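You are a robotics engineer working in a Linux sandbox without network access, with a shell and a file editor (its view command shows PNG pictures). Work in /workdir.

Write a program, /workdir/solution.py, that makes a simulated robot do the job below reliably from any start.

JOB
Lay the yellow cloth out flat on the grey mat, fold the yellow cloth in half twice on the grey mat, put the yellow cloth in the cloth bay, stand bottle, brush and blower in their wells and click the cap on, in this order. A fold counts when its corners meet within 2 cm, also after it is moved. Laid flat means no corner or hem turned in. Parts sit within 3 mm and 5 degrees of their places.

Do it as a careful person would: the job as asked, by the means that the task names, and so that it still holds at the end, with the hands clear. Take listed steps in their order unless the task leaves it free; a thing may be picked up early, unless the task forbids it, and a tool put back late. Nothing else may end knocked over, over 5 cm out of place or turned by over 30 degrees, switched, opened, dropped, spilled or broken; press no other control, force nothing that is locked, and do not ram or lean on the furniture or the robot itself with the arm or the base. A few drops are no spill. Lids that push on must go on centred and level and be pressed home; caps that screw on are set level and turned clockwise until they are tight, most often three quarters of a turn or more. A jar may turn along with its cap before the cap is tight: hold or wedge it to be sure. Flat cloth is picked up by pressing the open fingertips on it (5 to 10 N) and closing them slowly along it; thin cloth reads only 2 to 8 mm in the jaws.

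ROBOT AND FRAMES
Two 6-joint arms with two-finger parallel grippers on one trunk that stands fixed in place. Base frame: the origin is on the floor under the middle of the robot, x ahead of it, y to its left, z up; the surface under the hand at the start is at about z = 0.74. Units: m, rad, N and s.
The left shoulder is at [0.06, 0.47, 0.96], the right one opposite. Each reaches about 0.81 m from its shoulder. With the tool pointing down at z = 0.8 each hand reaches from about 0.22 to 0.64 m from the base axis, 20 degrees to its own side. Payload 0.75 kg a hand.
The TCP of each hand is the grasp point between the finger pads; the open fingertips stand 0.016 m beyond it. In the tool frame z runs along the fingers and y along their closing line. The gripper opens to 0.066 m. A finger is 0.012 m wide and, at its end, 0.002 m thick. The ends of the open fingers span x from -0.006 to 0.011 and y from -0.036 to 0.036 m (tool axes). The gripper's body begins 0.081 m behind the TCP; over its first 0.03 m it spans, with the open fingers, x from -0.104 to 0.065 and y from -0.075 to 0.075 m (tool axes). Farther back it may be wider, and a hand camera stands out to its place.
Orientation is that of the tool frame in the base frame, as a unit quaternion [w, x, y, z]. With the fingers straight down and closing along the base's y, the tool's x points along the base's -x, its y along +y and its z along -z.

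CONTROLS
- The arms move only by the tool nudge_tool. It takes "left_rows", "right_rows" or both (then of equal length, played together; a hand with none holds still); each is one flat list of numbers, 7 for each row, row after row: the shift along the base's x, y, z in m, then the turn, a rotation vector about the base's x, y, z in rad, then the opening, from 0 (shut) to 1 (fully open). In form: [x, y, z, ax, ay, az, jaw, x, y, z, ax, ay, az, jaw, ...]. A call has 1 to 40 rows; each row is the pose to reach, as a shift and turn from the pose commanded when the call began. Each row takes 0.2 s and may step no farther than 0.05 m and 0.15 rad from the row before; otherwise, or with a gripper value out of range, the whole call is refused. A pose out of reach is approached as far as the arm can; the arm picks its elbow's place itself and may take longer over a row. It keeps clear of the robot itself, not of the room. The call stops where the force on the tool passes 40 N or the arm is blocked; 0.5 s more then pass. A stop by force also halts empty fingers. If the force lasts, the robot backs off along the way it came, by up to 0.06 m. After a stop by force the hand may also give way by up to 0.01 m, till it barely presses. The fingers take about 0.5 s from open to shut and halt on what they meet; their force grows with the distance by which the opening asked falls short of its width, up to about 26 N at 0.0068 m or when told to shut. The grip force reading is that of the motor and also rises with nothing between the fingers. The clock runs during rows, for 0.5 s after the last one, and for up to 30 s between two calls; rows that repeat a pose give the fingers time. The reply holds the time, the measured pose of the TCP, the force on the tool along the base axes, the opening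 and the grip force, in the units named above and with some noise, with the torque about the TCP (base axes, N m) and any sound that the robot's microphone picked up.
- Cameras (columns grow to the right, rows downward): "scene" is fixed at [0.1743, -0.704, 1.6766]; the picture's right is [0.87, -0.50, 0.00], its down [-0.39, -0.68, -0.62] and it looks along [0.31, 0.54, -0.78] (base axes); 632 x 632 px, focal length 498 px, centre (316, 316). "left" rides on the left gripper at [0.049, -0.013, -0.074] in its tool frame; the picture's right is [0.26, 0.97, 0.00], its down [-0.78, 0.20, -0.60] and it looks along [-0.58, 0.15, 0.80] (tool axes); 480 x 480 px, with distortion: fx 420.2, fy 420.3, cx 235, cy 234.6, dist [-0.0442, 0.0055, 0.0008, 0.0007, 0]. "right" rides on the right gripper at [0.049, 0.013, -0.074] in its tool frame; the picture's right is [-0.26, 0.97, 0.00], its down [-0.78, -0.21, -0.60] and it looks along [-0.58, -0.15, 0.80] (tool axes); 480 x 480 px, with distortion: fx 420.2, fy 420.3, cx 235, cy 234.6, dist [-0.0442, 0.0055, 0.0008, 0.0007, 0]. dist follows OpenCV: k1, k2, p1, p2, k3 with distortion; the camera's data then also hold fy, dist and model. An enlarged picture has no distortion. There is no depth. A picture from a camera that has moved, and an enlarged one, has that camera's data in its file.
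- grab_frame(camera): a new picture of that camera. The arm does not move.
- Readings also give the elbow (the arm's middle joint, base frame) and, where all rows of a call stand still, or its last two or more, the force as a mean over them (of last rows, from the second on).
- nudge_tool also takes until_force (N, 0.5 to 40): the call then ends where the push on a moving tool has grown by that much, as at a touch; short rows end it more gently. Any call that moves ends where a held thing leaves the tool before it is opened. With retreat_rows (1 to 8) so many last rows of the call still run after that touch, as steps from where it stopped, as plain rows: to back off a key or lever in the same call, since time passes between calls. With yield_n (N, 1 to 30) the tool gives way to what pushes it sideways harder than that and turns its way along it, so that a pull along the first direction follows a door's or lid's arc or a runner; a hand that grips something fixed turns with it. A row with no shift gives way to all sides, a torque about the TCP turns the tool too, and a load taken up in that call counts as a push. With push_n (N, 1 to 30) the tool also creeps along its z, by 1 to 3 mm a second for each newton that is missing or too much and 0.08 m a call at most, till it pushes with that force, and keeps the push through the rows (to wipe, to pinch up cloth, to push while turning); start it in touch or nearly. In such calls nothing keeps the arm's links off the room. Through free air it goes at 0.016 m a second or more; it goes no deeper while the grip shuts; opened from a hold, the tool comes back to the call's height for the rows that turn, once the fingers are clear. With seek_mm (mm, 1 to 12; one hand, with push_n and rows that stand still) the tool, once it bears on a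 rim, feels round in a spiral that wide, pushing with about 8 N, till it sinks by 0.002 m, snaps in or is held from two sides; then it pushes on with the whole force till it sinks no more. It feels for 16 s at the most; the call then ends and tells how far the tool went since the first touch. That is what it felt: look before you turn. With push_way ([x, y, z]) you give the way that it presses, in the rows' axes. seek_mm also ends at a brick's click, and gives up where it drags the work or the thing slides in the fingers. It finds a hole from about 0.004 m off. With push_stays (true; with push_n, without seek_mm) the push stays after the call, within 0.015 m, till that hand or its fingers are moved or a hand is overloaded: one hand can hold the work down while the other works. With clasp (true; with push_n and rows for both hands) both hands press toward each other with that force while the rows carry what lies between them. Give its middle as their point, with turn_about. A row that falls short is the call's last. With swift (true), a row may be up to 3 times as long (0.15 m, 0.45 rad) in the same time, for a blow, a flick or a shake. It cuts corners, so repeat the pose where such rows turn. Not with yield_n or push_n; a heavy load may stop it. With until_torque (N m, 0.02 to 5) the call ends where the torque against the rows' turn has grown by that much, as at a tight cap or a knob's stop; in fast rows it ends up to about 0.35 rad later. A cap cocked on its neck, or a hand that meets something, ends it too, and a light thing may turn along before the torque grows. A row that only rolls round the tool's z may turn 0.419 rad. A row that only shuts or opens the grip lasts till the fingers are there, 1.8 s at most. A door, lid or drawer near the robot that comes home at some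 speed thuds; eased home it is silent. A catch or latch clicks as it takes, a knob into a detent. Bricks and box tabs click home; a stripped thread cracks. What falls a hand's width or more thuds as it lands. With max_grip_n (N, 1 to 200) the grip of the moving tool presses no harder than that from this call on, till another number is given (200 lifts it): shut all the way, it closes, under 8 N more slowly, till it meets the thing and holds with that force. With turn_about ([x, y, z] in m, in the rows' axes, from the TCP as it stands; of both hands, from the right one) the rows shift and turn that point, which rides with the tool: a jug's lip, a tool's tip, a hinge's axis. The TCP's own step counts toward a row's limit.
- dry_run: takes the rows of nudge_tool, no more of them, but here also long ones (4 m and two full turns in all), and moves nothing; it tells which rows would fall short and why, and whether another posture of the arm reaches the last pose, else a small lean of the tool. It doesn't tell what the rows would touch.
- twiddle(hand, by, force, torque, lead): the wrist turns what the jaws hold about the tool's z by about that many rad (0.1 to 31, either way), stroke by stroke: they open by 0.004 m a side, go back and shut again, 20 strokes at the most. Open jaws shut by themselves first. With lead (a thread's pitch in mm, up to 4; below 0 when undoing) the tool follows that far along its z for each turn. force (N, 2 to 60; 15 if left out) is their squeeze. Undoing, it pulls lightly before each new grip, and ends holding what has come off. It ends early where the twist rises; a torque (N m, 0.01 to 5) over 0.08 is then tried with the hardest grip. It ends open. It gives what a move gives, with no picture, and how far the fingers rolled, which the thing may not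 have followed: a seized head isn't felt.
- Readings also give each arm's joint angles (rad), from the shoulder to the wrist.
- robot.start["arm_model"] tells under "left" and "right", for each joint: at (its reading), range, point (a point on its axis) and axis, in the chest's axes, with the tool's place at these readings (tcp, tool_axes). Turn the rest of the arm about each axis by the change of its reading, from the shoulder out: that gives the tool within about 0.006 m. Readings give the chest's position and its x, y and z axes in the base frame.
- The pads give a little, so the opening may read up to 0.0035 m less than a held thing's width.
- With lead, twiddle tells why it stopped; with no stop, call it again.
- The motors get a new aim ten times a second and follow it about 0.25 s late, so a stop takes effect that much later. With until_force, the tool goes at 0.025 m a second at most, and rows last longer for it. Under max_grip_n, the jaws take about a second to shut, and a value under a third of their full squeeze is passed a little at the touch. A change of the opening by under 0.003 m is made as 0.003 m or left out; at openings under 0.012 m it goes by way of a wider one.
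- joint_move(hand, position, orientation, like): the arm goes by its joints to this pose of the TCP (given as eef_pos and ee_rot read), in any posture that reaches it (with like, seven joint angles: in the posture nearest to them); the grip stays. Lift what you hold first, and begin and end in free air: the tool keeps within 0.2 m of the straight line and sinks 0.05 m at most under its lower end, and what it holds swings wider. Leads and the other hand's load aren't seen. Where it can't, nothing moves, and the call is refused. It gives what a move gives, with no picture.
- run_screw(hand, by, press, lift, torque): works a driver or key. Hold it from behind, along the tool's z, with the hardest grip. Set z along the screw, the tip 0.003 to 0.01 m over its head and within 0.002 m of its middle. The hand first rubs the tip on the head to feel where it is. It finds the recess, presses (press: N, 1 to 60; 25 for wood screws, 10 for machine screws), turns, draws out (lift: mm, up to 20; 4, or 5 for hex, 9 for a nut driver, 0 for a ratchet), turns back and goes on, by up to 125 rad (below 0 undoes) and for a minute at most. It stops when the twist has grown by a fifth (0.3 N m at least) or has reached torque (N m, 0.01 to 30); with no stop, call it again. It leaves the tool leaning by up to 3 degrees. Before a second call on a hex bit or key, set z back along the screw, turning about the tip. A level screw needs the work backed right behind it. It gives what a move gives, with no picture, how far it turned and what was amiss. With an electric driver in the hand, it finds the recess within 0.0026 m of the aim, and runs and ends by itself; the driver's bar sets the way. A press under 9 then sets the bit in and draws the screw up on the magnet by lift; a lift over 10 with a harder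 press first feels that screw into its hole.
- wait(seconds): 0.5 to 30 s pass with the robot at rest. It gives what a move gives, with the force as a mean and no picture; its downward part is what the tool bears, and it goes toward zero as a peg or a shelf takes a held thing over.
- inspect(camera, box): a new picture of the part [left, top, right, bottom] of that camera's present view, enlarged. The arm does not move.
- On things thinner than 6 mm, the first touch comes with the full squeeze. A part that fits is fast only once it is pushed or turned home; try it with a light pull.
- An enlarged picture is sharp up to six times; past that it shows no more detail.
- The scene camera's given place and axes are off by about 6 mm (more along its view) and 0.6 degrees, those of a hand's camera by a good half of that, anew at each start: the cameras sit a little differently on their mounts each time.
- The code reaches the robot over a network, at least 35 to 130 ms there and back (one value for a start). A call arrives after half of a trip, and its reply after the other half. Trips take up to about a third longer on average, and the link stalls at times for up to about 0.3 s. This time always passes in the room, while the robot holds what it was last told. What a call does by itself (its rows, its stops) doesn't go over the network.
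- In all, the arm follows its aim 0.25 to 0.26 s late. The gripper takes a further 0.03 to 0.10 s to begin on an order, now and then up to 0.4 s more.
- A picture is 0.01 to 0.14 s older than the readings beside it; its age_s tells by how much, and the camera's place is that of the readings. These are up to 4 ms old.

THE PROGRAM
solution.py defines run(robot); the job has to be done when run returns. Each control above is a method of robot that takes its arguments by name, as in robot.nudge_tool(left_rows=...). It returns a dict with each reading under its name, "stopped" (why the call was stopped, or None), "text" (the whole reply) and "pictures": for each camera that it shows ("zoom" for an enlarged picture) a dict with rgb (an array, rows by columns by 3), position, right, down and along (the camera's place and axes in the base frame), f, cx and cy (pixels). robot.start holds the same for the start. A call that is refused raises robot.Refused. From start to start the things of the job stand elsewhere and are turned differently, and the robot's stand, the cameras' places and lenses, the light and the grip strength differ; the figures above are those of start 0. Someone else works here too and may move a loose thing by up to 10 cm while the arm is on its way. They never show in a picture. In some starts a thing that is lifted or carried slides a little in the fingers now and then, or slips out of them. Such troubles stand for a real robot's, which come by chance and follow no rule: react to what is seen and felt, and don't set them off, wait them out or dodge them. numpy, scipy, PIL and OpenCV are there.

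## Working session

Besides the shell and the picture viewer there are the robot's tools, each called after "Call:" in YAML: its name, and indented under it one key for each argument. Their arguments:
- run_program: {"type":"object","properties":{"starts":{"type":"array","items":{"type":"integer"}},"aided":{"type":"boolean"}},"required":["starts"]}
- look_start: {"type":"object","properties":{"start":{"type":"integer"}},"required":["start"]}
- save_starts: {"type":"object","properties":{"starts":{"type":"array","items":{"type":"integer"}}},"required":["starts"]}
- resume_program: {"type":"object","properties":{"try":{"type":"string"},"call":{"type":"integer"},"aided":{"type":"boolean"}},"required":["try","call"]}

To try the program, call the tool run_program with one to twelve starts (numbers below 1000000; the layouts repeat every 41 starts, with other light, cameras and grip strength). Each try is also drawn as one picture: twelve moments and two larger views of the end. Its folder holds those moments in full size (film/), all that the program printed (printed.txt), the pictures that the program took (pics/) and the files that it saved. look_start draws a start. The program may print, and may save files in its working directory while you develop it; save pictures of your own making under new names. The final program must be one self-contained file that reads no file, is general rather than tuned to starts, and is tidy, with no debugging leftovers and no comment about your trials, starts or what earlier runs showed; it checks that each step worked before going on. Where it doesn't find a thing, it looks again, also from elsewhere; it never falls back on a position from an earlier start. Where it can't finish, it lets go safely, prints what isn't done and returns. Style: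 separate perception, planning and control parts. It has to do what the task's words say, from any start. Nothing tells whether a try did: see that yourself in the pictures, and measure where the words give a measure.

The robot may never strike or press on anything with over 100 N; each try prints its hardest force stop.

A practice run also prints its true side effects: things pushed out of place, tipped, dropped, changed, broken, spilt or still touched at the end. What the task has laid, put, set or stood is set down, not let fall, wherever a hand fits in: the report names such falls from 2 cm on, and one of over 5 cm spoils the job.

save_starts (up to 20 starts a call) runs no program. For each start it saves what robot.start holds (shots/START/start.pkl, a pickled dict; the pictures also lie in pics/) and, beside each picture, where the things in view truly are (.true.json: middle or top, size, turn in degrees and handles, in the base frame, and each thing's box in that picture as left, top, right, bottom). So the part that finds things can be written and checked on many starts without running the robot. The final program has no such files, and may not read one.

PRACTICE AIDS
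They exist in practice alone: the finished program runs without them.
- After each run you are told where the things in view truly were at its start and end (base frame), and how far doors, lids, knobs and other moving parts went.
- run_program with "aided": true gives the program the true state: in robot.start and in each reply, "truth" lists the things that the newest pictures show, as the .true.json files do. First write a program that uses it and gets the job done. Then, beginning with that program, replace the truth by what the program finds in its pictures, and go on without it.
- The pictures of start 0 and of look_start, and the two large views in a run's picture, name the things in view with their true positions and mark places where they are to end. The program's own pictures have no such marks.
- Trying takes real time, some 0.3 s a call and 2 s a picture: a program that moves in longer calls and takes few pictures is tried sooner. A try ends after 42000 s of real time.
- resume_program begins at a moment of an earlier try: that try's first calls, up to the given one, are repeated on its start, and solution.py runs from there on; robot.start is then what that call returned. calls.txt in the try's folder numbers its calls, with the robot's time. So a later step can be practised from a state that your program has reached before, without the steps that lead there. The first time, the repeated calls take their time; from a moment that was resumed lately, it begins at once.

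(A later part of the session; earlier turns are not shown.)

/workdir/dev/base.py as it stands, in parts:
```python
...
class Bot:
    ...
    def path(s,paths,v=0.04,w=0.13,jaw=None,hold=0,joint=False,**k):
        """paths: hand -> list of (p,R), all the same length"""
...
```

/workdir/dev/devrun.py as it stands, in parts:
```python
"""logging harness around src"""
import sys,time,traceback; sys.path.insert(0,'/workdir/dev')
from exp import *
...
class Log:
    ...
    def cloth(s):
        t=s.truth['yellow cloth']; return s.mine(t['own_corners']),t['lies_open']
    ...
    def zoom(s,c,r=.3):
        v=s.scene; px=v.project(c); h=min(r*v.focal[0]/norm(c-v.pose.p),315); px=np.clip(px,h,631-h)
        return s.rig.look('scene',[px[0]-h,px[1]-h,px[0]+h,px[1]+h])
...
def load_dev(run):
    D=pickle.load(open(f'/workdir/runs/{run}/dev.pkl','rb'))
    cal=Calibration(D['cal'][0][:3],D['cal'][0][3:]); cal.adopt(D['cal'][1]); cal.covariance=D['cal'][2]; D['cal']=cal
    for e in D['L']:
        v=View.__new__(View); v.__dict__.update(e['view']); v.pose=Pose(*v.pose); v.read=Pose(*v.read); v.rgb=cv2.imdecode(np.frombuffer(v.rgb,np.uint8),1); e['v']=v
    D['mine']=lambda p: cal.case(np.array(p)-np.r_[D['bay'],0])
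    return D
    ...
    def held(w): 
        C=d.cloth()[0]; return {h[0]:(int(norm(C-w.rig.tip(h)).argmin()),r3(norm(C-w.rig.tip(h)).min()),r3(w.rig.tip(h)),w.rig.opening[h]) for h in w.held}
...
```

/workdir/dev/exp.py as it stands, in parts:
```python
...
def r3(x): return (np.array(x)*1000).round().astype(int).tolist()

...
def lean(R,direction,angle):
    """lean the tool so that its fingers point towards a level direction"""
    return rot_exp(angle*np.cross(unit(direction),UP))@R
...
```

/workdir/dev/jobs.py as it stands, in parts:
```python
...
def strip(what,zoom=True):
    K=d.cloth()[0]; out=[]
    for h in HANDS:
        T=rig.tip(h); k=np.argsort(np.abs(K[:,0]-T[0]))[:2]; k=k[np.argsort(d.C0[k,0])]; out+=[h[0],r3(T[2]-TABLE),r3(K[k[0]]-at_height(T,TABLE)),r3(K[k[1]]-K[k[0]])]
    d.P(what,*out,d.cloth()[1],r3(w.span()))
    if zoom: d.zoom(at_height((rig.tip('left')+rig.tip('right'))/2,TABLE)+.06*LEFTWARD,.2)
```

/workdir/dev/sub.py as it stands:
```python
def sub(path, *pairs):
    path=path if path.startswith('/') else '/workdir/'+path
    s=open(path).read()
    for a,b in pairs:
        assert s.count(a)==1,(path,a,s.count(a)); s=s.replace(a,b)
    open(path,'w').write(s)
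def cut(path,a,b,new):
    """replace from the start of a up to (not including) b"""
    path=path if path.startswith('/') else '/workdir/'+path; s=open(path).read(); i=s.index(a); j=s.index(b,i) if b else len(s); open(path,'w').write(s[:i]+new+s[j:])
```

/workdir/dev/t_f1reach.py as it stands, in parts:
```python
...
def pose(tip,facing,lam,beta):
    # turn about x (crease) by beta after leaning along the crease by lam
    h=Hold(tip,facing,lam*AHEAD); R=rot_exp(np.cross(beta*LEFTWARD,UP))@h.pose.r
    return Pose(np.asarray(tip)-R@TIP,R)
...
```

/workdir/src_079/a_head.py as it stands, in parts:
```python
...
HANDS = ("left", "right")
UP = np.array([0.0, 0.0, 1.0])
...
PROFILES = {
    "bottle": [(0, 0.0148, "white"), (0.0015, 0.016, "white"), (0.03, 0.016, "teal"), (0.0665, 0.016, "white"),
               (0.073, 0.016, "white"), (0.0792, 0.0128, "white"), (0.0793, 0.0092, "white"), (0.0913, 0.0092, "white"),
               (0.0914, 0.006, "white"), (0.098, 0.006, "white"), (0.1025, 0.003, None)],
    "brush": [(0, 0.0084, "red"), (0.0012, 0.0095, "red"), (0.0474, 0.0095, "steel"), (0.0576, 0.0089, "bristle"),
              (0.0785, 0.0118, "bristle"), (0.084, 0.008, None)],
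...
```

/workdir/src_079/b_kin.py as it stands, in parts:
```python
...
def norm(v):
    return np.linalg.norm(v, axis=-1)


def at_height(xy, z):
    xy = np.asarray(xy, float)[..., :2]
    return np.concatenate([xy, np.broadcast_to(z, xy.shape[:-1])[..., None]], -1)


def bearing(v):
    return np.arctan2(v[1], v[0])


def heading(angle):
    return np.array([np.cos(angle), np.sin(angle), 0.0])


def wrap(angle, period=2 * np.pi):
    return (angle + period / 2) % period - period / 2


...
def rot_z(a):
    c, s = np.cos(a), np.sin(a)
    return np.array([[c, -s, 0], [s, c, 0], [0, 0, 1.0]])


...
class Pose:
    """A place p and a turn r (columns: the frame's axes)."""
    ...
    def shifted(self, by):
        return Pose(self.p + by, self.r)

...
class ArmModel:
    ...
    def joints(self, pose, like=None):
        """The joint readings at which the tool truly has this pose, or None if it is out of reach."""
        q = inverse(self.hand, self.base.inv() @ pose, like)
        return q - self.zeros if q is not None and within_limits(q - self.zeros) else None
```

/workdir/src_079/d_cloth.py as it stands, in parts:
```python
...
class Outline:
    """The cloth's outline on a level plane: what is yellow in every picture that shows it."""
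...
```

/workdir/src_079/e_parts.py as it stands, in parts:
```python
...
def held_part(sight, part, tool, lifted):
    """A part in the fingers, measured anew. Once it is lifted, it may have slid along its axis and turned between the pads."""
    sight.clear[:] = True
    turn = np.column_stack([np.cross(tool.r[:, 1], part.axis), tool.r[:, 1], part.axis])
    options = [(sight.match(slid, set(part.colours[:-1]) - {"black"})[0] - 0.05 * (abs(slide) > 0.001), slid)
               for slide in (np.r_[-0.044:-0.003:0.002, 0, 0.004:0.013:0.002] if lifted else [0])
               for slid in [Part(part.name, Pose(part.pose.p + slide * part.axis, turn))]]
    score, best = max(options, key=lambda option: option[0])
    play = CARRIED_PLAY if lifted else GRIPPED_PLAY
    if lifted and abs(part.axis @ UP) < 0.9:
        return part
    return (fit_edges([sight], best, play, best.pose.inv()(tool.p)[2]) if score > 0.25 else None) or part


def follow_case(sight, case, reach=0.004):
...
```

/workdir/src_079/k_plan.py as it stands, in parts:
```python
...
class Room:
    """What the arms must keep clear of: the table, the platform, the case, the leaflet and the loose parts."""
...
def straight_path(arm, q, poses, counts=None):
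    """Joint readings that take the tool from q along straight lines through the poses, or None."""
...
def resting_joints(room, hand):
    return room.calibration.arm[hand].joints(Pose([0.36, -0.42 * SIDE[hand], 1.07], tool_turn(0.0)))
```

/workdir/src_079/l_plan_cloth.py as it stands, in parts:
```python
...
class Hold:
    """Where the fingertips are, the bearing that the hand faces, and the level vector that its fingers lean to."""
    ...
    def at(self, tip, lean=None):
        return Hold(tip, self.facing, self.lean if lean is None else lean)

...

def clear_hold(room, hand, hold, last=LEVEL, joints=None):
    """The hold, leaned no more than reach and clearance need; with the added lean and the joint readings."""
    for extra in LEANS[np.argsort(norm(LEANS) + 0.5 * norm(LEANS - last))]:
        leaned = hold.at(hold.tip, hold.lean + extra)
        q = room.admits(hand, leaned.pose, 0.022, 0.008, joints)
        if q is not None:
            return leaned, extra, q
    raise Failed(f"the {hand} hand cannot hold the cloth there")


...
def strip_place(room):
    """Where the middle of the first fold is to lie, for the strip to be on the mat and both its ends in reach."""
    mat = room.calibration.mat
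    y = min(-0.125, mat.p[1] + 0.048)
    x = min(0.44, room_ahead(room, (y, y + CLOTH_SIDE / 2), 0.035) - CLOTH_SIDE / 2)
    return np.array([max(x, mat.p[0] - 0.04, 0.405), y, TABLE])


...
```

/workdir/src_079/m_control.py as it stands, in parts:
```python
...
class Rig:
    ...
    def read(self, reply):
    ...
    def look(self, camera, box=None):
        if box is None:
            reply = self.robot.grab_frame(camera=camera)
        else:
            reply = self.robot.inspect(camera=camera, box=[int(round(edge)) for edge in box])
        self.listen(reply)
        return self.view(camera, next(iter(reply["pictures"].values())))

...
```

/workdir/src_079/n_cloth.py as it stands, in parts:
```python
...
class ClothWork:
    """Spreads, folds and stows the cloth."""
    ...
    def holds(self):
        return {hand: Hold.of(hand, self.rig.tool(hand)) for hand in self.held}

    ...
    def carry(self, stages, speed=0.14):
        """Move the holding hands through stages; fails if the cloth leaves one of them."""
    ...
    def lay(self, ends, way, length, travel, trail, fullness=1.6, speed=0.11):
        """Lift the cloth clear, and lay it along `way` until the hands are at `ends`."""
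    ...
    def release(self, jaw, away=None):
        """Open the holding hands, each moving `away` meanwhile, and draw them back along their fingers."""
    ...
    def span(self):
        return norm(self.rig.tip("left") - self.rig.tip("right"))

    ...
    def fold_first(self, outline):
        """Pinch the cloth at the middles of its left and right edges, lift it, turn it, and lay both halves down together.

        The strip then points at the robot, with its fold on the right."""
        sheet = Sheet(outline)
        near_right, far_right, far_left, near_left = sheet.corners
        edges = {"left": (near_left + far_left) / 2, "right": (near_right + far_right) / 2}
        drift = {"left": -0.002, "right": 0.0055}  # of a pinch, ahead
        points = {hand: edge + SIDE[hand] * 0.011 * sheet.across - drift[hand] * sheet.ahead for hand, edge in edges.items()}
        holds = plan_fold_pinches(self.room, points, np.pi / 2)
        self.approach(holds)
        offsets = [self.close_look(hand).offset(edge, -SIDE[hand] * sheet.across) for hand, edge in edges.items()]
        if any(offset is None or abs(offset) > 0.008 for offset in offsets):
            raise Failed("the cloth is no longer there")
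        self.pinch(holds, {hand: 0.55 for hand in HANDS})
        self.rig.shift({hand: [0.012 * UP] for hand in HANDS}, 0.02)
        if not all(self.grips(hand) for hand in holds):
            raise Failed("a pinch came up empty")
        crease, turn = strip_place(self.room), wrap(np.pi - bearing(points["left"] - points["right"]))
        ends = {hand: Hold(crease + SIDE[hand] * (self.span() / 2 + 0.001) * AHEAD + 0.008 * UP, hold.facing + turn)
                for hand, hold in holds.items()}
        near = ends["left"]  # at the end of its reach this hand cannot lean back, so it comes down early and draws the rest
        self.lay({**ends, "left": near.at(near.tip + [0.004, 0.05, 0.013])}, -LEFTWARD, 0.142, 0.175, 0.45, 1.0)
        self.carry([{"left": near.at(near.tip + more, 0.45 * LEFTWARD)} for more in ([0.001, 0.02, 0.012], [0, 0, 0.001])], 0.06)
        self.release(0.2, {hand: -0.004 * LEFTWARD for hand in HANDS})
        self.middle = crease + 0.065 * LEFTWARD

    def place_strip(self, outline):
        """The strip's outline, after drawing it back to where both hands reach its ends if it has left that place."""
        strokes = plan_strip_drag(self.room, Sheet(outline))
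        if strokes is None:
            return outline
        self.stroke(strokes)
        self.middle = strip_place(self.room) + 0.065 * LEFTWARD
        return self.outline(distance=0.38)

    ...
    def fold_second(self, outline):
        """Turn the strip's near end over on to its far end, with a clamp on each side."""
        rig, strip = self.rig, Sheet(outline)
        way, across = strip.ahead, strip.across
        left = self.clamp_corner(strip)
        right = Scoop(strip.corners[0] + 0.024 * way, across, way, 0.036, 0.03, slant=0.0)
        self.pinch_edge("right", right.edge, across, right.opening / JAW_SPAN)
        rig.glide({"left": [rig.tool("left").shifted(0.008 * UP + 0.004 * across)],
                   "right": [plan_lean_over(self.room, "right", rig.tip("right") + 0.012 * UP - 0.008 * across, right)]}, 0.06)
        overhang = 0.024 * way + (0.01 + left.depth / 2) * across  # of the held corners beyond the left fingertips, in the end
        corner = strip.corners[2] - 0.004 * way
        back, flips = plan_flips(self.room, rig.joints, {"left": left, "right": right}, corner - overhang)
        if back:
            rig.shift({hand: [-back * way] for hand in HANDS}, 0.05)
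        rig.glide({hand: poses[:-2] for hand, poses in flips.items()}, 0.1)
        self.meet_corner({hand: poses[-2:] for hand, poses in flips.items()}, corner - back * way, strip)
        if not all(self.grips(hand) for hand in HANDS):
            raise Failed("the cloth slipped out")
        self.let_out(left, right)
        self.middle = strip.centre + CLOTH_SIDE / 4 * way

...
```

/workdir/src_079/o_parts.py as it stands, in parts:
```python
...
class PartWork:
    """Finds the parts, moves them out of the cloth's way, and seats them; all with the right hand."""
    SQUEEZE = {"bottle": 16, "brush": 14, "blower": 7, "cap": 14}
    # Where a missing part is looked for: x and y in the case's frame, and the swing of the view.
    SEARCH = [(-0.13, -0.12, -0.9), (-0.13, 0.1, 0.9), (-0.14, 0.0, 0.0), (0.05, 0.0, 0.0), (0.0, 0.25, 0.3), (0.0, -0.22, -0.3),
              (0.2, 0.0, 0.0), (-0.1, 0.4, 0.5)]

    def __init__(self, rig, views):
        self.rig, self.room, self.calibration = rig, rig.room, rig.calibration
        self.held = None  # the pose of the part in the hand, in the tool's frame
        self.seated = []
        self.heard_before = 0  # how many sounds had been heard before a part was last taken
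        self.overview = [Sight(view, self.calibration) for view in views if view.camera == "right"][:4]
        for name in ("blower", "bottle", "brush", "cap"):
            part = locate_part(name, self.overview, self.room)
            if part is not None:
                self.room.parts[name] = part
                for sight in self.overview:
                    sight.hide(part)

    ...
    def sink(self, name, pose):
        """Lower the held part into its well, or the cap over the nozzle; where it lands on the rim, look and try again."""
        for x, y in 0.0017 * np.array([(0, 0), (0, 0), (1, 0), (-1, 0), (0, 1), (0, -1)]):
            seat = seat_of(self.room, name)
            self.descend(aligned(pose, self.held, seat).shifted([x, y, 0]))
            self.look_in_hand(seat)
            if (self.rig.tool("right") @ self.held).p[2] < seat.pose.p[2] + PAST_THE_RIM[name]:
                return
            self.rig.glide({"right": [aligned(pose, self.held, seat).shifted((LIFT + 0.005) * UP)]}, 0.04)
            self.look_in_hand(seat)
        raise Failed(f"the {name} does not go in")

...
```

```bash
cd /workdir; head -12 src/a_head.py; python - <<'E'
import sys; sys.path.insert(0,'dev')
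from sub import *
sub('src/e_parts.py',('''    if lifted and abs(part.axis @ UP) < 0.9:
        return part
''','''    if lifted and abs(part.axis @ UP) < 0.9:
        return part
    if part.name == "blower":  # its bulb gives in the grip, so that only a long slide can be told
        return best if norm(best.pose.p - part.pose.p) > 0.007 else part
'''))
sub('src/o_parts.py',('''    # Where a missing part''','''    SINK_TRIES = {"bottle": 3, "brush": 3, "blower": 1, "cap": 6}  # with one grip; a miss tilts a part in the fingers
    # Where a missing part'''),
('''        self.seated = []
''','''        self.seated = []
        self.nudges = {name: cycle(0.0017 * np.array([LEVEL, LEVEL, AHEAD, -AHEAD, LEFTWARD, -LEFTWARD])) for name in PROFILES}
'''),
('''        for x, y in 0.0017 * np.array([(0, 0), (0, 0), (1, 0), (-1, 0), (0, 1), (0, -1)]):
''','''        for nudge in islice(self.nudges[name], self.SINK_TRIES[name]):
'''),('.shifted([x, y, 0]))','.shifted(nudge))'))
cut('src/n_cloth.py','''        crease, turn = strip_place(self.room), wrap''','''    def place_strip''','''        self.set_fold(holds, -sheet.ahead)
        self.lay_strip(holds)
        self.release(0.2, {hand: -0.004 * LEFTWARD for hand in HANDS})

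    def set_fold(self, holds, way):
        """Lay both halves towards the robot, and bend them back at the fingertips.

        A pinch leaves them splayed, and the half that leads would else buckle when it is laid by upright fingers."""
        shift = (max(self.calibration.mat.p[0] - 0.15, 0.315) - np.mean([hold.tip[0] for hold in holds.values()])) * AHEAD
        ends = {hand: hold.at(hold.tip + shift + 0.011 * UP) for hand, hold in holds.items()}
        self.lay(ends, way, 0.14, 0.175, 0.8, 1.0)
        self.carry([{hand: end.at(end.tip + 0.03 * way - 0.005 * UP, end.lean + 0.45 * way) for hand, end in ends.items()}], 0.06)

    def lay_strip(self, holds):
        crease, turn = strip_place(self.room), wrap(np.pi - bearing(holds["left"].tip - holds["right"].tip))
        self.lay({hand: Hold(crease + SIDE[hand] * (self.span() / 2 + 0.001) * AHEAD + 0.01 * UP, hold.facing + turn)
                  for hand, hold in holds.items()}, -LEFTWARD, 0.14, 0.175, 0.45, 1.0)
        self.middle = crease + 0.065 * LEFTWARD

''')
sub('src/n_cloth.py',('corner = strip.corners[2] - 0.004 * way','corner = strip.corners[2] - 0.009 * way - 0.007 * across'))
E
grep -n "itertools" src/a_head.py; cat dev/f2stage.py | cut -c1-250; cd dev; python f2stage.py 078 079 | cut -c1-220; sed -n '/^def far_corner/,/^def lies/p' ../src/d_cloth.py
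```

```text
"""Pack the screen cleaning kit: spread and fold the cloth, stow it, stand the parts, click the cap on.

The file has five parts: the known shapes, kinematics, perception, planning, and control with the job itself.
All poses are true poses in a frame whose table top is z = TABLE; the arms' readings are mapped into it by a
calibration that the program makes from its own pictures.
"""
from copy import copy
from itertools import islice, permutations, product, tee

import cv2
import numpy as np
from scipy import ndimage
8:from itertools import islice, permutations, product, tee
import re,glob,ast,sys,numpy as np
A=[]
for pat in sys.argv[1:]:
  for f in sorted(glob.glob(f'/workdir/runs/{pat}_*/log.txt')):
    L=[l.split('] ',1)[-1] for l in open(f)]; M=[]; out=''
    g=lambda key,l: np.array(ast.literal_eval(re.search(key+r' (\[.*?\]\]|\[[^\[]*?\])',l)[1] if re.search(key+r' \[\[',l) else re.search(key+r' (\[.*?\])',l)[1]))
    for l in L:
        if l.startswith('F1 far/near'): M=[]; out='F1 '+''.join(re.findall(r'\[.*?\]',l)[:2]).replace(' ','').ljust(22)
        elif l.startswith('meet'): M.append((re.search(r'miss (None|\[.*?\])',l)[1].replace(' ',''),g('true',l),g('near-far',l)))
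        elif l.startswith('down far'): D=g('near',l).mean(0)-g('far',l).mean(0)
        elif l.startswith('out far'): O=g('near',l).mean(0)-g('far',l).mean(0)
        elif l.startswith('F2 max') and M:
            print(f.split('/')[-2].replace('_start','_').ljust(7),out,'seen',M[0][0].ljust(9),'true %3d %3d'%tuple(M[0][1]),'| first %3d %3d'%tuple(M[0][2][:2]),'n',len(M),'down %3d %3d'%tuple(D[:2]),'out %3d %3d'%tuple(O[:2]),'max',l.split()[2]); A.
  if A: A=np.array(A); print(pat,'median',np.median(A,0),'mad',np.round(1.48*np.median(np.abs(A-np.median(A,0)),0),1)); A=[]
078_208 F1 [-8,1,7][-10,-13,3]    seen [-10,-6]  true -14  -5 | first -15 -10 n 1 down  -4 -14 out  -4  -2 max 20
078_212 F1 [1,4,1][2,3,13]        seen [-4,-8]   true  -5 -10 | first -28  -4 n 1 down  -9 -11 out   1  -5 max 24
078_214 F1 [-9,22,-4][-6,13,5]    seen [-4,2]    true   0 -11 | first -31  -8 n 1 down -14  -2 out  -8  17 max 36
078_215 F1 [1,0,2][-1,10,0]       seen [1,-6]    true   1 -11 | first -33  -1 n 1 down  -6  -1 out   1  14 max 20
078_219 F1 [-3,5,13][-4,4,7]      seen [-8,-14]  true  -8 -14 | first -19   4 n 1 down  -7  -4 out  -4   9 max 20
078_222 F1 [0,6,2][2,14,11]       seen [-17,-3]  true -16  -4 | first  -8 -19 n 1 down  -2 -10 out   5  -3 max 23
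078_231 F1 [-5,4,3][-8,-12,6]     seen [1,-7]    true   0  -9 | first -27  -1 n 1 down  -5  -3 out  -1  10 max 26
078_242 F1 [2,5,2][2,15,7]        seen [0,-7]    true   1  -7 | first -29  -7 n 1 down  -9 -10 out  -2   1 max 16
078 median [-27.5   -5.5   -7.    -7.    -1.75   5.5 ] mad [ 6.7  6.7  3.   5.9  4.1 11.8]
079_214 F1 [1,6,1][3,2,2]         seen [-3,-4]   true  -4  -5 | first -34 -13 n 1 down -12 -14 out  -1   1 max 18
079_217 F1 [7,2,3][6,18,5]        seen [-8,-14]  true -13 -14 | first -20   3 n 1 down -10 -10 out  -1  -6 max 21
079_222 F1 [3,11,-6][12,12,15]    seen [-18,-1]  true -18  -8 | first -24 -10 n 1 down -21 -10 out -18  -2 max 31
079_226 F1 [1,5,2][-2,3,9]        seen [-7,-13]  true  -7 -15 | first -20  -4 n 1 down  -4 -11 out  -1   1 max 17
079_242 F1 [3,1,3][0,13,2]        seen [2,-9]    true   0 -10 | first -28  -7 n 1 down  -6  -9 out  -1  -1 max 18
079_246 F1 [0,22,1][2,12,0]       seen [-7,-7]   true  -7 -14 | first -17  -3 n 1 down  -1  -5 out   6   6 max 27
079_252 F1 [-6,23,2][-1,14,4]     seen [-8,1]    true  -4 -13 | first -21   1 n 1 down  -9   5 out  -2  18 max 38
079_259 F1 [18,18,10][5,14,10]    seen [-6,-14]  true -16 -17 | first -21   2 n 1 down  -4  -6 out   6   0 max 26
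079_274 F1 [1,-2,13][0,17,5]      seen [-3,-6]   true  -3  -9 | first -25  -4 n 1 down  -7  -3 out  -3   9 max 21
079_284 F1 [4,18,9][1,12,5]       seen None      true -15 -24 | first -20  10 n 1 down   7  12 out   8  27 max 46
079 median [-21.    -3.5   -6.75  -7.75  -1.25   1.  ] mad [3.  7.4 4.8 4.4 1.8 6.7]
def far_corner(view, guess, way, outward):
    """The strip's far corner near a guess, as a hand sees it past the cloth that it holds; or None."""
    along, out = np.meshgrid(np.arange(-0.03, 0.03, 0.001), np.arange(-0.02, 0.04, 0.001))
    ground = at_height(guess + along[..., None] * way + out[..., None] * outward, TABLE + 0.005)
    cloth = ndimage.binary_opening(is_yellow(sample(view.colours(), view.project(ground))) & view.shows(ground, 2))
    if cloth.sum() < 30:
        return None
    side = np.percentile(np.where(cloth, out, -1).max(0)[cloth.any(0)], 70)
    cloth &= out > side - 0.02
    return guess + side * outward + np.median(np.where(cloth, along, -1).max(1)[cloth.any(1)]) * way


def find_leaflet(views, calibration):
    """The frame at the middle of the leaflet's foot, with x into the leaflet; None if it is not seen."""
    cell, corner, shape = 0.005, np.array([-0.05, -0.6]), (120, 240)
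    ground = calibration.mat(ground_grid(corner, shape, cell, TABLE))
    white, seen = np.zeros(shape, np.float32), np.zeros(shape, np.float32)
    for view in views:
        colours, clear = top_view(view, ground, calibration.arm)
        table = table_colour(colours[clear])
        if table is not None:
            red, blue, light = (colours - table).transpose(2, 0, 1)
            white += clear & (red > 0.1) & (blue < -0.1) & (blue > -0.6) & (light > 0.05)
            seen += clear
    white /= np.maximum(seen, 1)
    local = ground_grid(-cell * np.array([20, 52]), (41, 105), cell, 0.0)
    best = (0.25, None)
    for yaw in np.radians(np.arange(-24, 25, 1.0)):
        x, y = (local @ rot_z(yaw))[..., :2].transpose(2, 0, 1)
        pattern = np.where((x > -0.02) & (x < 0.015) & (np.abs(y) < LEAFLET_HALF + 0.03), -1.0, 0.0)
        pattern[(x > 0) & (x < 0.015) & (np.abs(y) < LEAFLET_HALF)] = 1
        scores = cv2.matchTemplate(white, pattern.astype(np.float32), cv2.TM_CCORR) / (pattern > 0).sum()
        if scores.max() > best[0]:
            index = np.array(np.unravel_index(scores.argmax(), scores.shape))
            best = (scores.max(), calibration.mat @ Pose(at_height(corner + cell * (index + [20, 52]), 0.0), rot_z(yaw)))
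    return best[1]


class Tip:
    """A point where the cloth's outline turns sharply; `angles` are taken over 12, 30 and 70 mm of the outline."""

    def __init__(self, index, point, out, angles):
        self.index, self.point, self.out, self.angles = index, point, out, angles
        near, middle, far = np.degrees(angles)
        self.square = near < 125 and abs(middle - 90) < 22 and far > 65
        sharp = np.clip((150 - near) / 45, 0.1, 1)
        self.score = sharp * np.clip((135 - middle) / 35, 0.05, 1) * np.clip((150 - far) / 50, 0.2, 1)
        self.depth = np.interp(middle, [50, 80], [0.014, 0.018])  # how far in it is pinched, and with what opening
        self.opening = np.clip(2 * self.depth * np.tan(min(angles[1], 2.0) / 2) + 0.016, 0.028, 0.046)


class Outline:
    """The cloth's outline on a level plane: what is yellow in every picture that shows it."""
    CELL, CORNER, SHAPE = 0.002, np.array([0.17, -0.75]), (360, 720)

    def __init__(self, views, calibration, z=TABLE + 0.002, detail=None):
        """With `detail`, only the surroundings of that point are traced, on a finer grid."""
        if detail is not None:
            self.CELL, self.CORNER, self.SHAPE = 0.0005, detail[:2] - 0.04, (160, 160)
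        ground = ground_grid(self.CORNER, self.SHAPE, self.CELL, z)
        on_table = calibration.mat.inv()(ground)[..., 0] > -MAT_HALF - 0.022
        seen, cloth, vivid = np.zeros(self.SHAPE, bool), on_table, np.zeros(self.SHAPE, bool)
        for view in views:
            colours, clear = top_view(view, ground, calibration.arm)
            yellow = is_yellow(colours)
            seen, cloth, vivid = seen | clear, cloth & (yellow | ~clear), vivid | (clear & yellow & (colours[..., 1] < -0.7))
        labels, count = ndimage.label(ndimage.binary_closing(cloth & seen))
        sizes = ndimage.sum(vivid, labels, np.arange(1, count + 1))
        self.found = count > 0 and sizes.max() > 25
        if not self.found:
            return
        self.mask = ndimage.binary_fill_holes(labels == sizes.argmax() + 1)
        self.area = self.mask.sum() * self.CELL ** 2
        self.centre = ground[self.mask].mean(0)
        contours = cv2.findContours(self.mask.astype(np.uint8), cv2.RETR_EXTERNAL, cv2.CHAIN_APPROX_NONE)[0]
        cells = max(contours, key=len)[:, 0, ::-1]
        rim = ndimage.gaussian_filter1d(cells.astype(float), 0.8, axis=0, mode="wrap")
        lengths = np.r_[0, np.cumsum(norm(np.diff(np.vstack([rim, rim[:1]]), axis=0)))]
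        rim = resample(np.vstack([rim, rim[:1]]), np.interp(np.arange(0, lengths[-1], 1.0), lengths, np.arange(len(lengths))))
        self.known = ~ndimage.binary_dilation(~seen, iterations=3)[tuple(np.round(rim).astype(int).T)]
        self.points = at_height(self.CORNER + self.CELL * rim, TABLE)
        self.angles = [self.inner_angles(reach) for reach in (0.012, 0.03, 0.07)]
        self.tips = self.find_tips()

    def inner_angles(self, reach):
        steps = int(round(reach / self.CELL))
        back, on = (unit(np.roll(self.points, s, 0) - self.points) for s in (steps, -steps))
        return np.arctan2(np.cross(on, back)[:, 2], (on * back).sum(1)) % (2 * np.pi), back, on

    def tip_at(self, index):
        _, back, on = self.angles[1]
        return Tip(index, self.points[index], -unit(back[index] + on[index]), [angles[0][index] for angles in self.angles])

    def find_tips(self):
        near, middle, _ = (angles[0] for angles in self.angles)
        turn = near + 0.5 * middle
        clear = ndimage.minimum_filter1d(self.known, 7, mode="wrap")
        peaks = (turn == ndimage.minimum_filter1d(turn, 17, mode="wrap")) & (near < 2.55) & (middle < 2.6) & clear
        return [self.tip_at(index) for index in np.flatnonzero(peaks)]

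    def tip_near(self, point):
        """The best tip near a point, or else the nearest place on the outline."""
        near = [tip for tip in self.tips if norm(tip.point - at_height(point, TABLE)) < 0.04]
        return max(near, key=lambda tip: tip.score) if near else self.tip_at(norm(self.points - point).argmin())

    def tip_towards(self, way):
        return self.tip_near(self.points[(self.points @ way).argmax()])

    def inner(self, margin):
        """The points of the cloth that lie at least this far inside its outline."""
        return at_height(self.CORNER + self.CELL * np.argwhere(ndimage.distance_transform_edt(self.mask) * self.CELL > margin), TABLE)

    def gaps(self):
        """The middle of each stretch of the outline that no picture showed, the longest first."""
        labels, count = ndimage.label(~self.known)
        stretches = sorted((self.points[labels == k + 1] for k in range(count)), key=len, reverse=True)
        return [stretch.mean(0) for stretch in stretches if len(stretch) > 4]

    def offset(self, point, outward, reach=0.02):
        """How far outside of a point the outline runs, over `reach` to each side of it; None if it is not seen there."""
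        offsets = (self.points[self.known] - point if self.found else np.zeros((0, 3))) @ np.column_stack([outward, np.cross(UP, outward)])
        near = (np.abs(offsets) < [0.028, reach]).all(1)
        return np.median(offsets[near, 0]) if near.sum() > 0.5 * reach / self.CELL else None

    def corner(self, guess, a, b):
        """Where the edges that face the directions a and b meet, near a guess; None if they are not seen there."""
        offsets = [self.offset(guess - 0.03 * other, outward) for outward, other in ((a, b), (b, a))]
        return None if None in offsets else guess + offsets[0] * a + offsets[1] * b

    def bluntness(self, corner):
        """The sharpest angle near a corner; None if it is not all seen. A turned-in corner leaves two blunt ones."""
        near = norm(self.points - corner) < 0.024 if self.found else np.zeros(0, bool)
        return self.inner_angles(0.005)[0][near].min() if near.sum() > 20 and self.known[near].all() else None

    def between(self, a, b):
        """The outline from tip a to tip b, counter-clockwise."""
        return np.roll(self.points, -a.index, 0)[:(b.index - a.index) % len(self.points) + 1]


class Sheet:
    """Four straight edges fitted to an outline. Corners: near right, far right, far left, near left."""

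    def __init__(self, outline):
        points = outline.points[outline.known]
        box = at_height(cv2.boxPoints(cv2.minAreaRect(points[:, :2].astype(np.float32))), TABLE)
        corners = box[np.argsort([bearing(corner - box.mean(0)) for corner in box])]
        for _ in range(3):
            starts, ways = corners, unit(np.roll(corners, -1, 0) - corners)
            offsets = np.einsum("nkj,kj->nk", points[:, None] - starts, np.cross(ways, UP))
            owner, lines = np.abs(offsets).argmin(1), []
            for k in range(4):
                side = points[owner == k] if (owner == k).sum() > 5 else np.roll(corners, -k, 0)[:2]
                vx, vy, x, y = cv2.fitLine((side[:, :2] * 1000).astype(np.float32), cv2.DIST_HUBER, 1.5, 0.01, 0.001)[:, 0]
                lines.append(np.cross([x / 1000, y / 1000, 1], [vx, vy, 0]))
            meetings = np.cross(np.roll(lines, 1, 0), lines)
            if np.abs(meetings[:, 2]).min() > 0.5:
                corners = at_height(meetings[:, :2] / meetings[:, 2:], TABLE)
        self.corners, self.centre = corners, corners.mean(0)
        self.sides = norm(np.roll(corners, -1, 0) - corners)  # right, far, left, near
        self.across = unit(corners[2] + corners[3] - corners[0] - corners[1])
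        self.ahead = np.cross(self.across, UP)
        self.ragged = np.abs(offsets).min(1).max()  # the outline's largest departure from the edges
        self.blunt = np.array([norm(points - corner).min() for corner in corners])  # what each corner lacks

    def excess(self, deep, wide):
        """How far the outline is from that of evenly folded cloth of this size."""
        return max(np.abs(self.sides - [deep, wide, deep, wide]).max(), 1.4 * self.ragged)


def lies_doubled(outline):
```

```bash
cd /workdir; sed -i 's/^from itertools import islice/from itertools import cycle, islice/' src/a_head.py; for r in 078_start212 078_start219 079_start214 079_start226 079_start242 078_start242 079_start217; do echo $r; grep -h "out far\|LAYERS" runs/$r/log.txt | cut -d' ' -f3- | sed 's/near-tip.*//' | tr -d ' ' | cut -c1-200; done
```

```text
078_start212
outfar[[0,-2,1],[0,2,2]]near[[2,-11,22],[1,0,9]]
LAYERSreleasedtip[-49,-74,77]diag0.82183z14[[-3,-1,1],[-4,-6,13],[-2,-7,6]]15
078_start219
outfar[[1,-3,3],[-1,3,8]]near[[0,6,12],[-8,13,9]]
LAYERSreleasedtip[-71,-72,73]diag0.70200z16[[-4,1,1],[-3,-1,9],[4,-2,4]]10
079_start214
outfar[[0,-2,2],[0,2,3]]near[[3,-4,20],[-5,6,16]]
LAYERSreleasedtip[-47,-74,77]diag0.85182z15[[-4,-3,1],[-6,-9,16],[0,-4,12]]19
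079_start226
outfar[[0,-2,6],[0,2,6]]near[[-2,-2,23],[-1,4,8]]
LAYERSreleasedtip[-70,-72,79]diag0.78196z18[[-4,1,-1],[-2,1,16],[1,-2,1]]17
079_start242
outfar[[-1,0,2],[1,0,4]]near[[1,-9,10],[-4,7,6]]
LAYERSreleasedtip[-59,-73,81]diag0.78196z14[[-2,-4,2],[-6,-4,6],[-3,-3,3]]9
078_start242
outfar[[-1,-2,1],[1,2,2]]near[[-1,-6,9],[-4,9,5]]
LAYERSreleasedtip[-60,-72,78]diag0.78187z15[[0,-1,1],[-7,-4,8],[0,1,3]]11
079_start217
outfar[[-3,-1,3],[3,1,5]]near[[2,-16,7],[-4,3,7]]
LAYERSreleasedtip[-57,-80,75]diag0.81195z18[[-2,-7,0],[-9,-10,3],[-3,-8,1]]13
```

```bash
cd /workdir; cat >> dev/jobs.py <<'E'
def f1_trial():
    def laid(what):
        K=d.cloth()[0]; out=[]; short={}
        for h in HANDS:
            T=rig.tip(h); k=np.argsort(np.abs(d.C0[:,1]-d.T0[h][1]))[:2]; k=k[np.argsort(d.C0[k,0])]; dist=norm((K[k]-T)[:,:2]); short[h]=dist[1]-dist[0]
            out+=[h[0],'h',r3(T[2]-TABLE),'lean',np.round(Hold.of(h,rig.tool(h)).lean[:2],2).tolist(),r3(dist),'gap',r3(K[k[1]]-K[k[0]])]
        d.p('TRIAL',what,*out); d.zoom(at_height((rig.tip('left')+rig.tip('right'))/2,TABLE),.2); return short
    def before(w,holds,way): d.T0={h:x.tip for h,x in holds.items()}; d.way=way
    d.wrap(ClothWork,'set_fold',lambda w,r,*a:(rig.look('left'),laid('set')),before)
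    plain=ClothWork.lay_strip
    def lay_strip(w,holds):
        plain(w,holds); rig.look('left'); short=laid('strip')
        if short['left']>.009:
            w.set_fold(holds,d.way)
            crease,turn=strip_place(w.room),wrap(np.pi-bearing(holds['left'].tip-holds['right'].tip))
            ends={h:Hold(crease+SIDE[h]*(w.span()/2+.001)*AHEAD+.01*UP,x.facing+turn) for h,x in holds.items()}
            ends['left']=ends['left'].at(ends['left'].tip+[0,.012,.024])
            w.lay(ends,-LEFTWARD,.135,.175,.45,1.); rig.look('left'); laid('high'); w.middle=crease+.065*LEFTWARD
    ClothWork.lay_strip=lay_strip
E
cat > dev/t_f1plan.py <<'E'
import sys,re; sys.path.insert(0,'/workdir/dev')
from devrun import *
class Stub:
    def __init__(s,room): s.room,s.calibration=room,room.calibration; s.opening={h:.002 for h in HANDS}; s.joints={h:resting_joints(room,h) for h in HANDS}; s.log=[]
    def arm(s,h): return s.calibration.arm[h]
    def tool(s,h): return s.arm(h).tool(s.joints[h])
    def tip(s,h): return s.tool(h)(TIP)
    def wait(s,t): pass
    def shift(s,*a): pass
    def glide(s,poses,speed=0,**k):
        for h,w in poses.items():
            p=straight_path(s.arm(h),s.joints[h],w); assert p is not None,h; s.joints[h]=p[-1]
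        s.log.append(str([(h[0],r3(Hold.of(h,w[-1]).tip-[0,0,TABLE]),np.round(Hold.of(h,w[-1]).lean[:2],1).tolist()) for h,w in poses.items()]).replace(' ','').replace("'",''))
for r in sorted(glob.glob('/workdir/runs/07[89]_start*')):
    D=load_dev(r.split('/')[-1]); room=Room(D['cal']); room.leaflet,room.leaflet_half=Pose(*D['leaflet']),LEAFLET_HALF+.02
    E=[e for e in D['events'] if e['kind']=='outline']; k=[i for i,e in enumerate(E) if e['stage']=='f1']
    if not k: continue
    e=E[k[0]-1]; o=Outline.__new__(Outline); o.points,o.known,o.centre=e['points'],e['known'],e['centre']
    rig=Stub(room); w=ClothWork(rig); w.approach=lambda h:None; w.release=lambda *a:None
    class C: offset=lambda s,*a:0
    w.close_look=lambda h:C()
    def pinch(holds,j): 
        for h,x in holds.items(): rig.joints[h]=rig.arm(h).joints(x.pose); w.held[h]=0
    w.pinch=pinch; t=time.process_time()
    try: w.fold_first(o)
    except Exception as x: print('ERR',repr(x))
    print(r[-3:],'%.1fs'%(time.process_time()-t),*rig.log[1:3],rig.log[-1])
E
python dev/t_f1plan.py | cut -c1-230
```

```text
ERR AssertionError('right')
208 0.2s [(l,[517,86,181],[0.2,-0.1]),(r,[514,-206,181],[-0.0,-0.0])]
ERR AssertionError('right')
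212 0.1s [(l,[513,114,181],[0.1,-0.0]),(r,[506,-178,181],[-0.0,-0.0])]
ERR AssertionError('right')
214 0.2s [(l,[494,83,181],[0.2,-0.0]),(r,[486,-207,181],[-0.0,-0.0])]
ERR AssertionError('right')
215 0.3s [(l,[497,83,181],[0.2,-0.0]),(r,[483,-208,181],[-0.0,-0.0])]
ERR AssertionError('right')
219 0.2s [(l,[510,56,181],[0.2,-0.1]),(r,[513,-235,181],[0.0,-0.0])]
ERR AssertionError('right')
222 0.2s [(l,[519,-5,181],[0.2,-0.5]),(r,[505,-296,181],[-0.0,-0.0])]
ERR AssertionError('right')
229 0.2s [(l,[519,85,181],[0.2,-0.1]),(r,[509,-208,181],[-0.0,-0.0])]
ERR AssertionError('right')
231 0.3s [(l,[491,1,181],[0.2,-0.3]),(r,[489,-290,181],[-0.0,-0.0])]
ERR AssertionError('right')
242 0.3s [(l,[494,-1,181],[0.2,-0.3]),(r,[486,-291,181],[-0.0,-0.0])]
ERR AssertionError('right')
214 0.3s [(l,[490,79,181],[0.2,-0.0]),(r,[489,-211,181],[-0.0,-0.0])]
ERR AssertionError('right')
217 0.2s [(l,[516,50,181],[0.2,-0.2]),(r,[511,-244,181],[-0.0,-0.0])]
ERR AssertionError('right')
222 0.2s [(l,[511,10,181],[0.2,-0.3]),(r,[513,-283,181],[0.0,-0.0])]
ERR AssertionError('right')
226 0.2s [(l,[511,49,181],[0.2,-0.2]),(r,[509,-241,181],[-0.0,-0.0])]
ERR AssertionError('right')
239 0.3s [(l,[492,88,181],[0.1,-0.0]),(r,[488,-203,181],[-0.0,-0.0])]
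ERR AssertionError('right')
242 0.3s [(l,[488,11,181],[0.1,-0.3]),(r,[492,-281,181],[0.0,-0.0])]
ERR AssertionError('right')
246 0.2s [(l,[512,52,181],[0.2,-0.2]),(r,[508,-238,181],[-0.0,-0.0])]
ERR AssertionError('right')
252 0.2s [(l,[517,73,181],[0.2,-0.2]),(r,[507,-221,181],[-0.0,-0.0])]
ERR AssertionError('right')
259 0.2s [(l,[506,58,181],[0.1,-0.2]),(r,[510,-235,181],[0.0,-0.0])]
ERR AssertionError('right')
269 0.2s [(l,[511,44,181],[0.2,-0.2]),(r,[512,-244,181],[0.0,-0.0])]
ERR AssertionError('right')
274 0.3s [(l,[491,91,181],[0.0,-0.1]),(r,[489,-197,181],[-0.0,-0.0])]
ERR AssertionError('right')
284 0.2s [(l,[489,87,181],[0.2,-0.0]),(r,[491,-206,181],[0.0,-0.0])]
```

```bash
cd /workdir; sed -n 60,100p src/k_plan.py; for t in 0.6 0.5; do sed -i -E "s/self.lay\(ends, way, 0.14, 0.175, [0-9.]+, 1.0\)/self.lay(ends, way, 0.14, 0.175, $t, 1.0)/" src/n_cloth.py; echo $t; python dev/t_f1plan.py > /tmp/o.txt; grep -c ERR /tmp/o.txt; done; cut -c1-250 /tmp/o.txt | head -24
```

```text
        return min(gap.min() for gap in gaps)

    def arms_apart(self, joints):
        (a, a_radii), (b, b_radii) = (robot_balls(self.calibration.arm[hand], joints[hand]) for hand in HANDS)
        return (norm(a[:, None] - b[None]) - a_radii[:, None] - b_radii[None]).min()

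    def admits(self, hand, pose, opening, margin=0.01, joints=None, **options):
        """The joint readings for a pose that is well within reach and clear, also of the other arm's `joints`."""
        arm = self.calibration.arm[hand]
        q = arm.joints(pose)
        farther = pose.shifted(0.016 * unit(at_height(pose.p - SHOULDER[hand], 0)))
        if q is None or q[4] < LEAST_WRIST_BEND or arm.joints(farther) is None:
            return None
        if joints is not None and self.arms_apart({**joints, hand: q}) < ARM_GAP:
            return None
        return q if self.clearance(hand, q, opening, **options) >= margin else None


def straight_path(arm, q, poses, counts=None):
    """Joint readings that take the tool from q along straight lines through the poses, or None."""
    path, last = [q], arm.tool(q)
    for k, pose in enumerate(poses):
        count = counts[k] if counts else steps_between(last, pose)
        for t in np.arange(1, count + 1) / count:
            q = arm.joints(last.towards(pose, t), path[-1])
            if q is None or np.abs(q - path[-1]).max() > 0.6:
                return None
            path.append(q)
        last = pose


def steps_between(a, b):
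    shift, turn = a.gap(b)
    return int(max(shift / 0.015, turn / 0.06)) + 1


def joint_path(q, goal):
    return np.linspace(q, goal, int(np.abs(goal - q).max() / 0.04) + 2)


0.6
21
0.5
21
ERR AssertionError('right')
208 0.2s [(l,[517,86,181],[0.2,-0.1]),(r,[514,-206,181],[-0.0,-0.0])]
ERR AssertionError('right')
212 0.2s [(l,[513,114,181],[0.1,-0.0]),(r,[506,-178,181],[-0.0,-0.0])]
ERR AssertionError('right')
214 0.1s [(l,[494,83,181],[0.2,-0.0]),(r,[486,-207,181],[-0.0,-0.0])]
ERR AssertionError('right')
215 0.2s [(l,[497,83,181],[0.2,-0.0]),(r,[483,-208,181],[-0.0,-0.0])]
ERR AssertionError('right')
219 0.1s [(l,[510,56,181],[0.2,-0.1]),(r,[513,-235,181],[0.0,-0.0])]
ERR AssertionError('right')
222 0.1s [(l,[519,-5,181],[0.2,-0.5]),(r,[505,-296,181],[-0.0,-0.0])]
ERR AssertionError('right')
229 0.1s [(l,[519,85,181],[0.2,-0.1]),(r,[509,-208,181],[-0.0,-0.0])]
ERR AssertionError('right')
231 0.1s [(l,[491,1,181],[0.2,-0.3]),(r,[489,-290,181],[-0.0,-0.0])]
ERR AssertionError('right')
242 0.1s [(l,[494,-1,181],[0.2,-0.3]),(r,[486,-291,181],[-0.0,-0.0])]
ERR AssertionError('right')
214 0.2s [(l,[490,79,181],[0.2,-0.0]),(r,[489,-211,181],[-0.0,-0.0])]
ERR AssertionError('right')
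217 0.2s [(l,[516,50,181],[0.2,-0.2]),(r,[511,-244,181],[-0.0,-0.0])]
ERR AssertionError('right')
222 0.2s [(l,[511,10,181],[0.2,-0.3]),(r,[513,-283,181],[0.0,-0.0])]
```

```bash
cd /workdir; cat > /tmp/t.py <<'E'
import sys,re; sys.path.insert(0,'/workdir/dev')
from devrun import *
D=load_dev('079_start217'); room=Room(D['cal']); room.leaflet,room.leaflet_half=Pose(*D['leaflet']),LEAFLET_HALF+.02
print(LEAST_WRIST_BEND)
for facing in (np.pi/2,-np.pi/2):
 for x in (.315,.35,.38):
  for b in (.3,.5,.7):
    hold=Hold([x,-.24,TABLE+.015],facing,b*AHEAD); q=room.calibration.arm['right'].joints(hold.pose)
    h,e,q2=clear_hold(room,'right',hold); print(round(facing,1),x,b,None if q is None else np.round(q,2),np.round(e[:2],2))
E
python /tmp/t.py; sed -n '/^def inverse/,/^def servo/p' src/b_kin.py
```

```text
0.3
1.6 0.315 0.3 [ 0.87  0.33  2.3  -0.62  0.39 -0.14] [0. 0.]
1.6 0.315 0.5 [ 0.99  0.35  2.39 -1.3   0.43  0.63] [0. 0.]
1.6 0.315 0.7 [ 1.1   0.42  2.45 -1.67  0.62  1.11] [-0.21  0.12]
1.6 0.35 0.3 [ 0.79  0.38  2.21 -0.54  0.4  -0.3 ] [0. 0.]
1.6 0.35 0.5 [ 0.89  0.38  2.31 -1.27  0.4   0.5 ] [0. 0.]
1.6 0.35 0.7 [ 0.99  0.44  2.38 -1.73  0.58  1.05] [0. 0.]
1.6 0.38 0.3 [ 0.73  0.42  2.13 -0.48  0.42 -0.43] [0. 0.]
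1.6 0.38 0.5 [ 0.81  0.42  2.24 -1.21  0.38  0.36] [0. 0.]
1.6 0.38 0.7 [ 0.9   0.46  2.32 -1.75  0.55  0.98] [0. 0.]
-1.6 0.315 0.3 None [-0.07  0.04]
-1.6 0.315 0.5 [ 0.97  0.34  2.42 -1.35  0.42 -2.48] [0. 0.]
-1.6 0.315 0.7 [ 1.09  0.41  2.47 -1.71  0.62 -2.  ] [-0.21  0.12]
-1.6 0.35 0.3 [ 0.77  0.37  2.24 -0.55  0.39  2.84] [0. 0.]
-1.6 0.35 0.5 [ 0.87  0.37  2.34 -1.32  0.39 -2.61] [0. 0.]
-1.6 0.35 0.7 [ 0.97  0.43  2.41 -1.77  0.58 -2.06] [0. 0.]
-1.6 0.38 0.3 [ 0.71  0.41  2.15 -0.48  0.41  2.7 ] [0. 0.]
-1.6 0.38 0.5 [ 0.79  0.41  2.26 -1.26  0.37 -2.75] [0. 0.]
-1.6 0.38 0.7 [ 0.88  0.46  2.34 -1.79  0.55 -2.13] [0. 0.]
def inverse(hand, pose, like=None):
    """The elbow-up joint angles for a tool pose, or None: those nearest to `like`, else those with the wrist bent down."""
    wrist = pose.p - WRIST_TO_TCP * pose.r[:, 2] - SHOULDER[hand]
    upper, crank = norm(UPPER_ARM), np.arctan2(UPPER_ARM[0], UPPER_ARM[2])
    cosine = (wrist @ wrist - upper ** 2 - FOREARM ** 2) / (2 * upper * FOREARM)
    if abs(cosine) > 1:
        return None
    bend = np.arccos(cosine)
    lean = np.arctan2(np.hypot(*wrist[:2]), wrist[2]) - np.arctan2(FOREARM * np.sin(bend), upper + FOREARM * cosine)
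    arm = [bearing(wrist), lean - crank, bend + crank]
    m = (rot_z(arm[0]) @ rot_y(lean + bend)).T @ pose.r
    options = [np.array(arm + [np.arctan2(s * m[1, 2], s * m[0, 2]), s * np.arccos(np.clip(m[2, 2], -1, 1)),
                               np.arctan2(s * m[2, 1], -s * m[2, 0])]) for s in (1, -1)]
    return options[0] if like is None else min(options, key=lambda q: np.abs(q - like).sum())


def read_joints(hand, reply):
    """The six joint angles of a reply; where the tool's pose tells them, from that, since it is read more finely."""
    q = np.array(reply[hand + "_joint angles"])[[0, 1, 3, 4, 5, 6]] * [SIDE[hand], 1, 1, SIDE[hand], 1, SIDE[hand]]
    finer = inverse(hand, Pose(reply[hand + "_eef_pos"], Rotation.from_quat(np.roll(reply[hand + "_ee_rot"], -1)).as_matrix()), q)
    return finer if finer is not None and np.abs(finer - q).max() < 0.012 else q


def within_limits(q):
    return q is not None and bool(np.all(q >= JOINT_LOW) and np.all(q <= JOINT_HIGH))


def servo_lead(hand, q):
```

```bash
cd /workdir; python - <<'E'
import sys; sys.path.insert(0,'dev')
from sub import *
cut('src/n_cloth.py','''        self.set_fold(holds, -sheet.ahead)''','''    def place_strip''','''        self.set_fold(holds)
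        self.lay_strip(holds)
        self.release(0.2, {hand: -0.004 * LEFTWARD for hand in HANDS})

    def set_fold(self, holds):
        """Lay both halves down where the fingers can lean back at them, and then bend them back at the fingertips.

        A pinch leaves them splayed, and the half that leads would buckle if it were laid by upright fingers."""
        way = heading(PSI)
        ends = fold_holds(holds, np.array([self.calibration.mat.p[0] + DX, DY, TABLE + 0.011]), way)
        self.lay(ends, way, 0.14, 0.175, TRAIL, 1.0)
        self.carry([{hand: end.at(end.tip + 0.025 * way - 0.005 * UP, end.lean + 0.4 * way) for hand, end in ends.items()}], 0.06)

    def lay_strip(self, holds):
        crease = strip_place(self.room)
        self.lay(fold_holds(holds, crease + 0.01 * UP, -LEFTWARD), -LEFTWARD, 0.14, 0.175, 0.45, 1.0)
        self.middle = crease + 0.065 * LEFTWARD

''')
sub('src/l_plan_cloth.py',('''def clear_hold(''','''def fold_holds(pinches, middle, way):
    """The two holds on a fold, moved together so that they lead it along `way` with their middle at a point."""
    line = pinches["left"].tip - pinches["right"].tip
    turn = wrap(bearing(np.cross(way, UP)) - bearing(line))
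    return {hand: Hold(middle - SIDE[hand] * 0.503 * rot_z(turn) @ line, hold.facing + turn) for hand, hold in pinches.items()}


def clear_hold('''))
E
python - <<'E'
import re
s=open('/workdir/dev/t_f1plan.py').read()
s=s.replace("for r in sorted(","lib.PSI,lib.DX,lib.DY,lib.TRAIL=np.pi+float(sys.argv[1]),*map(float,sys.argv[2:5])\nfor r in sorted(").replace("07[89]_start*","07[9]_start*")
open('/workdir/dev/t_f1plan.py','w').write(s)
E
for a in "0.5 -0.08 -0.08 0.6" "0.7 -0.07 -0.07 0.6" "0.7 -0.07 -0.07 0.75" "0.9 -0.06 -0.06 0.7" "0.7 -0.05 -0.05 0.7"; do echo $a; python dev/t_f1plan.py $a > /tmp/o.txt; grep ERR /tmp/o.txt | sort | uniq -c; grep -v ERR /tmp/o.txt | cut -c1-260 | sed -n '1p;3p'; done
```

```text
0.5 -0.08 -0.08 0.6
      2 ERR AssertionError('right')
214 0.2s [(l,[443,132,181],[0.0,-0.0]),(r,[583,-124,181],[0.3,0.2])]
222 0.4s [(l,[337,49,11],[0.5,0.3]),(r,[478,-209,11],[0.3,0.3])] [(l,[315,37,6],[-0.4,-0.2]),(r,[456,-221,6],[-0.4,-0.2])] [(l,[300,-125,10],[0.4,-0.2]),(r,[595,-125,10],[0.1,0.5])]
0.7 -0.07 -0.07 0.6
214 0.4s [(l,[275,42,11],[0.1,0.4]),(r,[463,-182,11],[0.3,0.5])] [(l,[256,25,6],[-0.3,-0.3]),(r,[444,-198,6],[-0.3,-0.3])] [(l,[276,-125,10],[0.0,-0.3]),(r,[568,-125,10],[0.1,0.5])]
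222 0.4s [(l,[322,43,11],[0.5,0.4]),(r,[512,-183,11],[0.3,0.5])] [(l,[303,27,6],[-0.3,-0.3]),(r,[493,-199,6],[-0.2,-0.2])] [(l,[300,-125,10],[0.4,-0.2]),(r,[595,-125,10],[0.1,0.5])]
0.7 -0.07 -0.07 0.75
      5 ERR AssertionError('right')
214 0.2s [(l,[275,42,11],[0.2,0.5]),(r,[463,-182,11],[0.6,0.5])] [(l,[275,42,11],[0.2,0.5]),(r,[463,-182,11],[0.6,0.5])]
222 0.5s [(l,[322,43,11],[0.6,0.5]),(r,[512,-183,11],[0.6,0.6])] [(l,[303,27,6],[-0.3,-0.3]),(r,[493,-199,6],[-0.2,-0.2])] [(l,[300,-125,10],[0.4,-0.2]),(r,[595,-125,10],[0.1,0.5])]
0.9 -0.06 -0.06 0.7
214 0.3s [(l,[265,31,11],[0.2,0.4]),(r,[494,-151,11],[0.4,0.6])] [(l,[250,11,6],[-0.2,-0.3]),(r,[478,-170,6],[-0.1,-0.2])] [(l,[276,-125,10],[0.0,-0.3]),(r,[568,-125,10],[0.1,0.5])]
222 0.4s [(l,[312,32,11],[0.4,0.5]),(r,[543,-152,11],[0.4,0.6])] [(l,[296,12,6],[-0.2,-0.3]),(r,[527,-171,6],[0.0,-0.2])] [(l,[300,-125,10],[0.4,-0.2]),(r,[595,-125,10],[0.1,0.5])]
0.7 -0.05 -0.05 0.7
      2 ERR AssertionError('right')
214 0.2s [(l,[295,62,11],[0.5,0.5]),(r,[483,-162,11],[0.6,0.5])] [(l,[295,62,11],[0.5,0.5]),(r,[483,-162,11],[0.6,0.5])]
222 0.5s [(l,[342,63,11],[0.5,0.5]),(r,[532,-163,11],[0.5,0.6])] [(l,[323,47,6],[-0.3,-0.3]),(r,[513,-179,6],[-0.1,-0.1])] [(l,[300,-125,10],[0.4,-0.2]),(r,[595,-125,10],[0.1,0.5])]
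```

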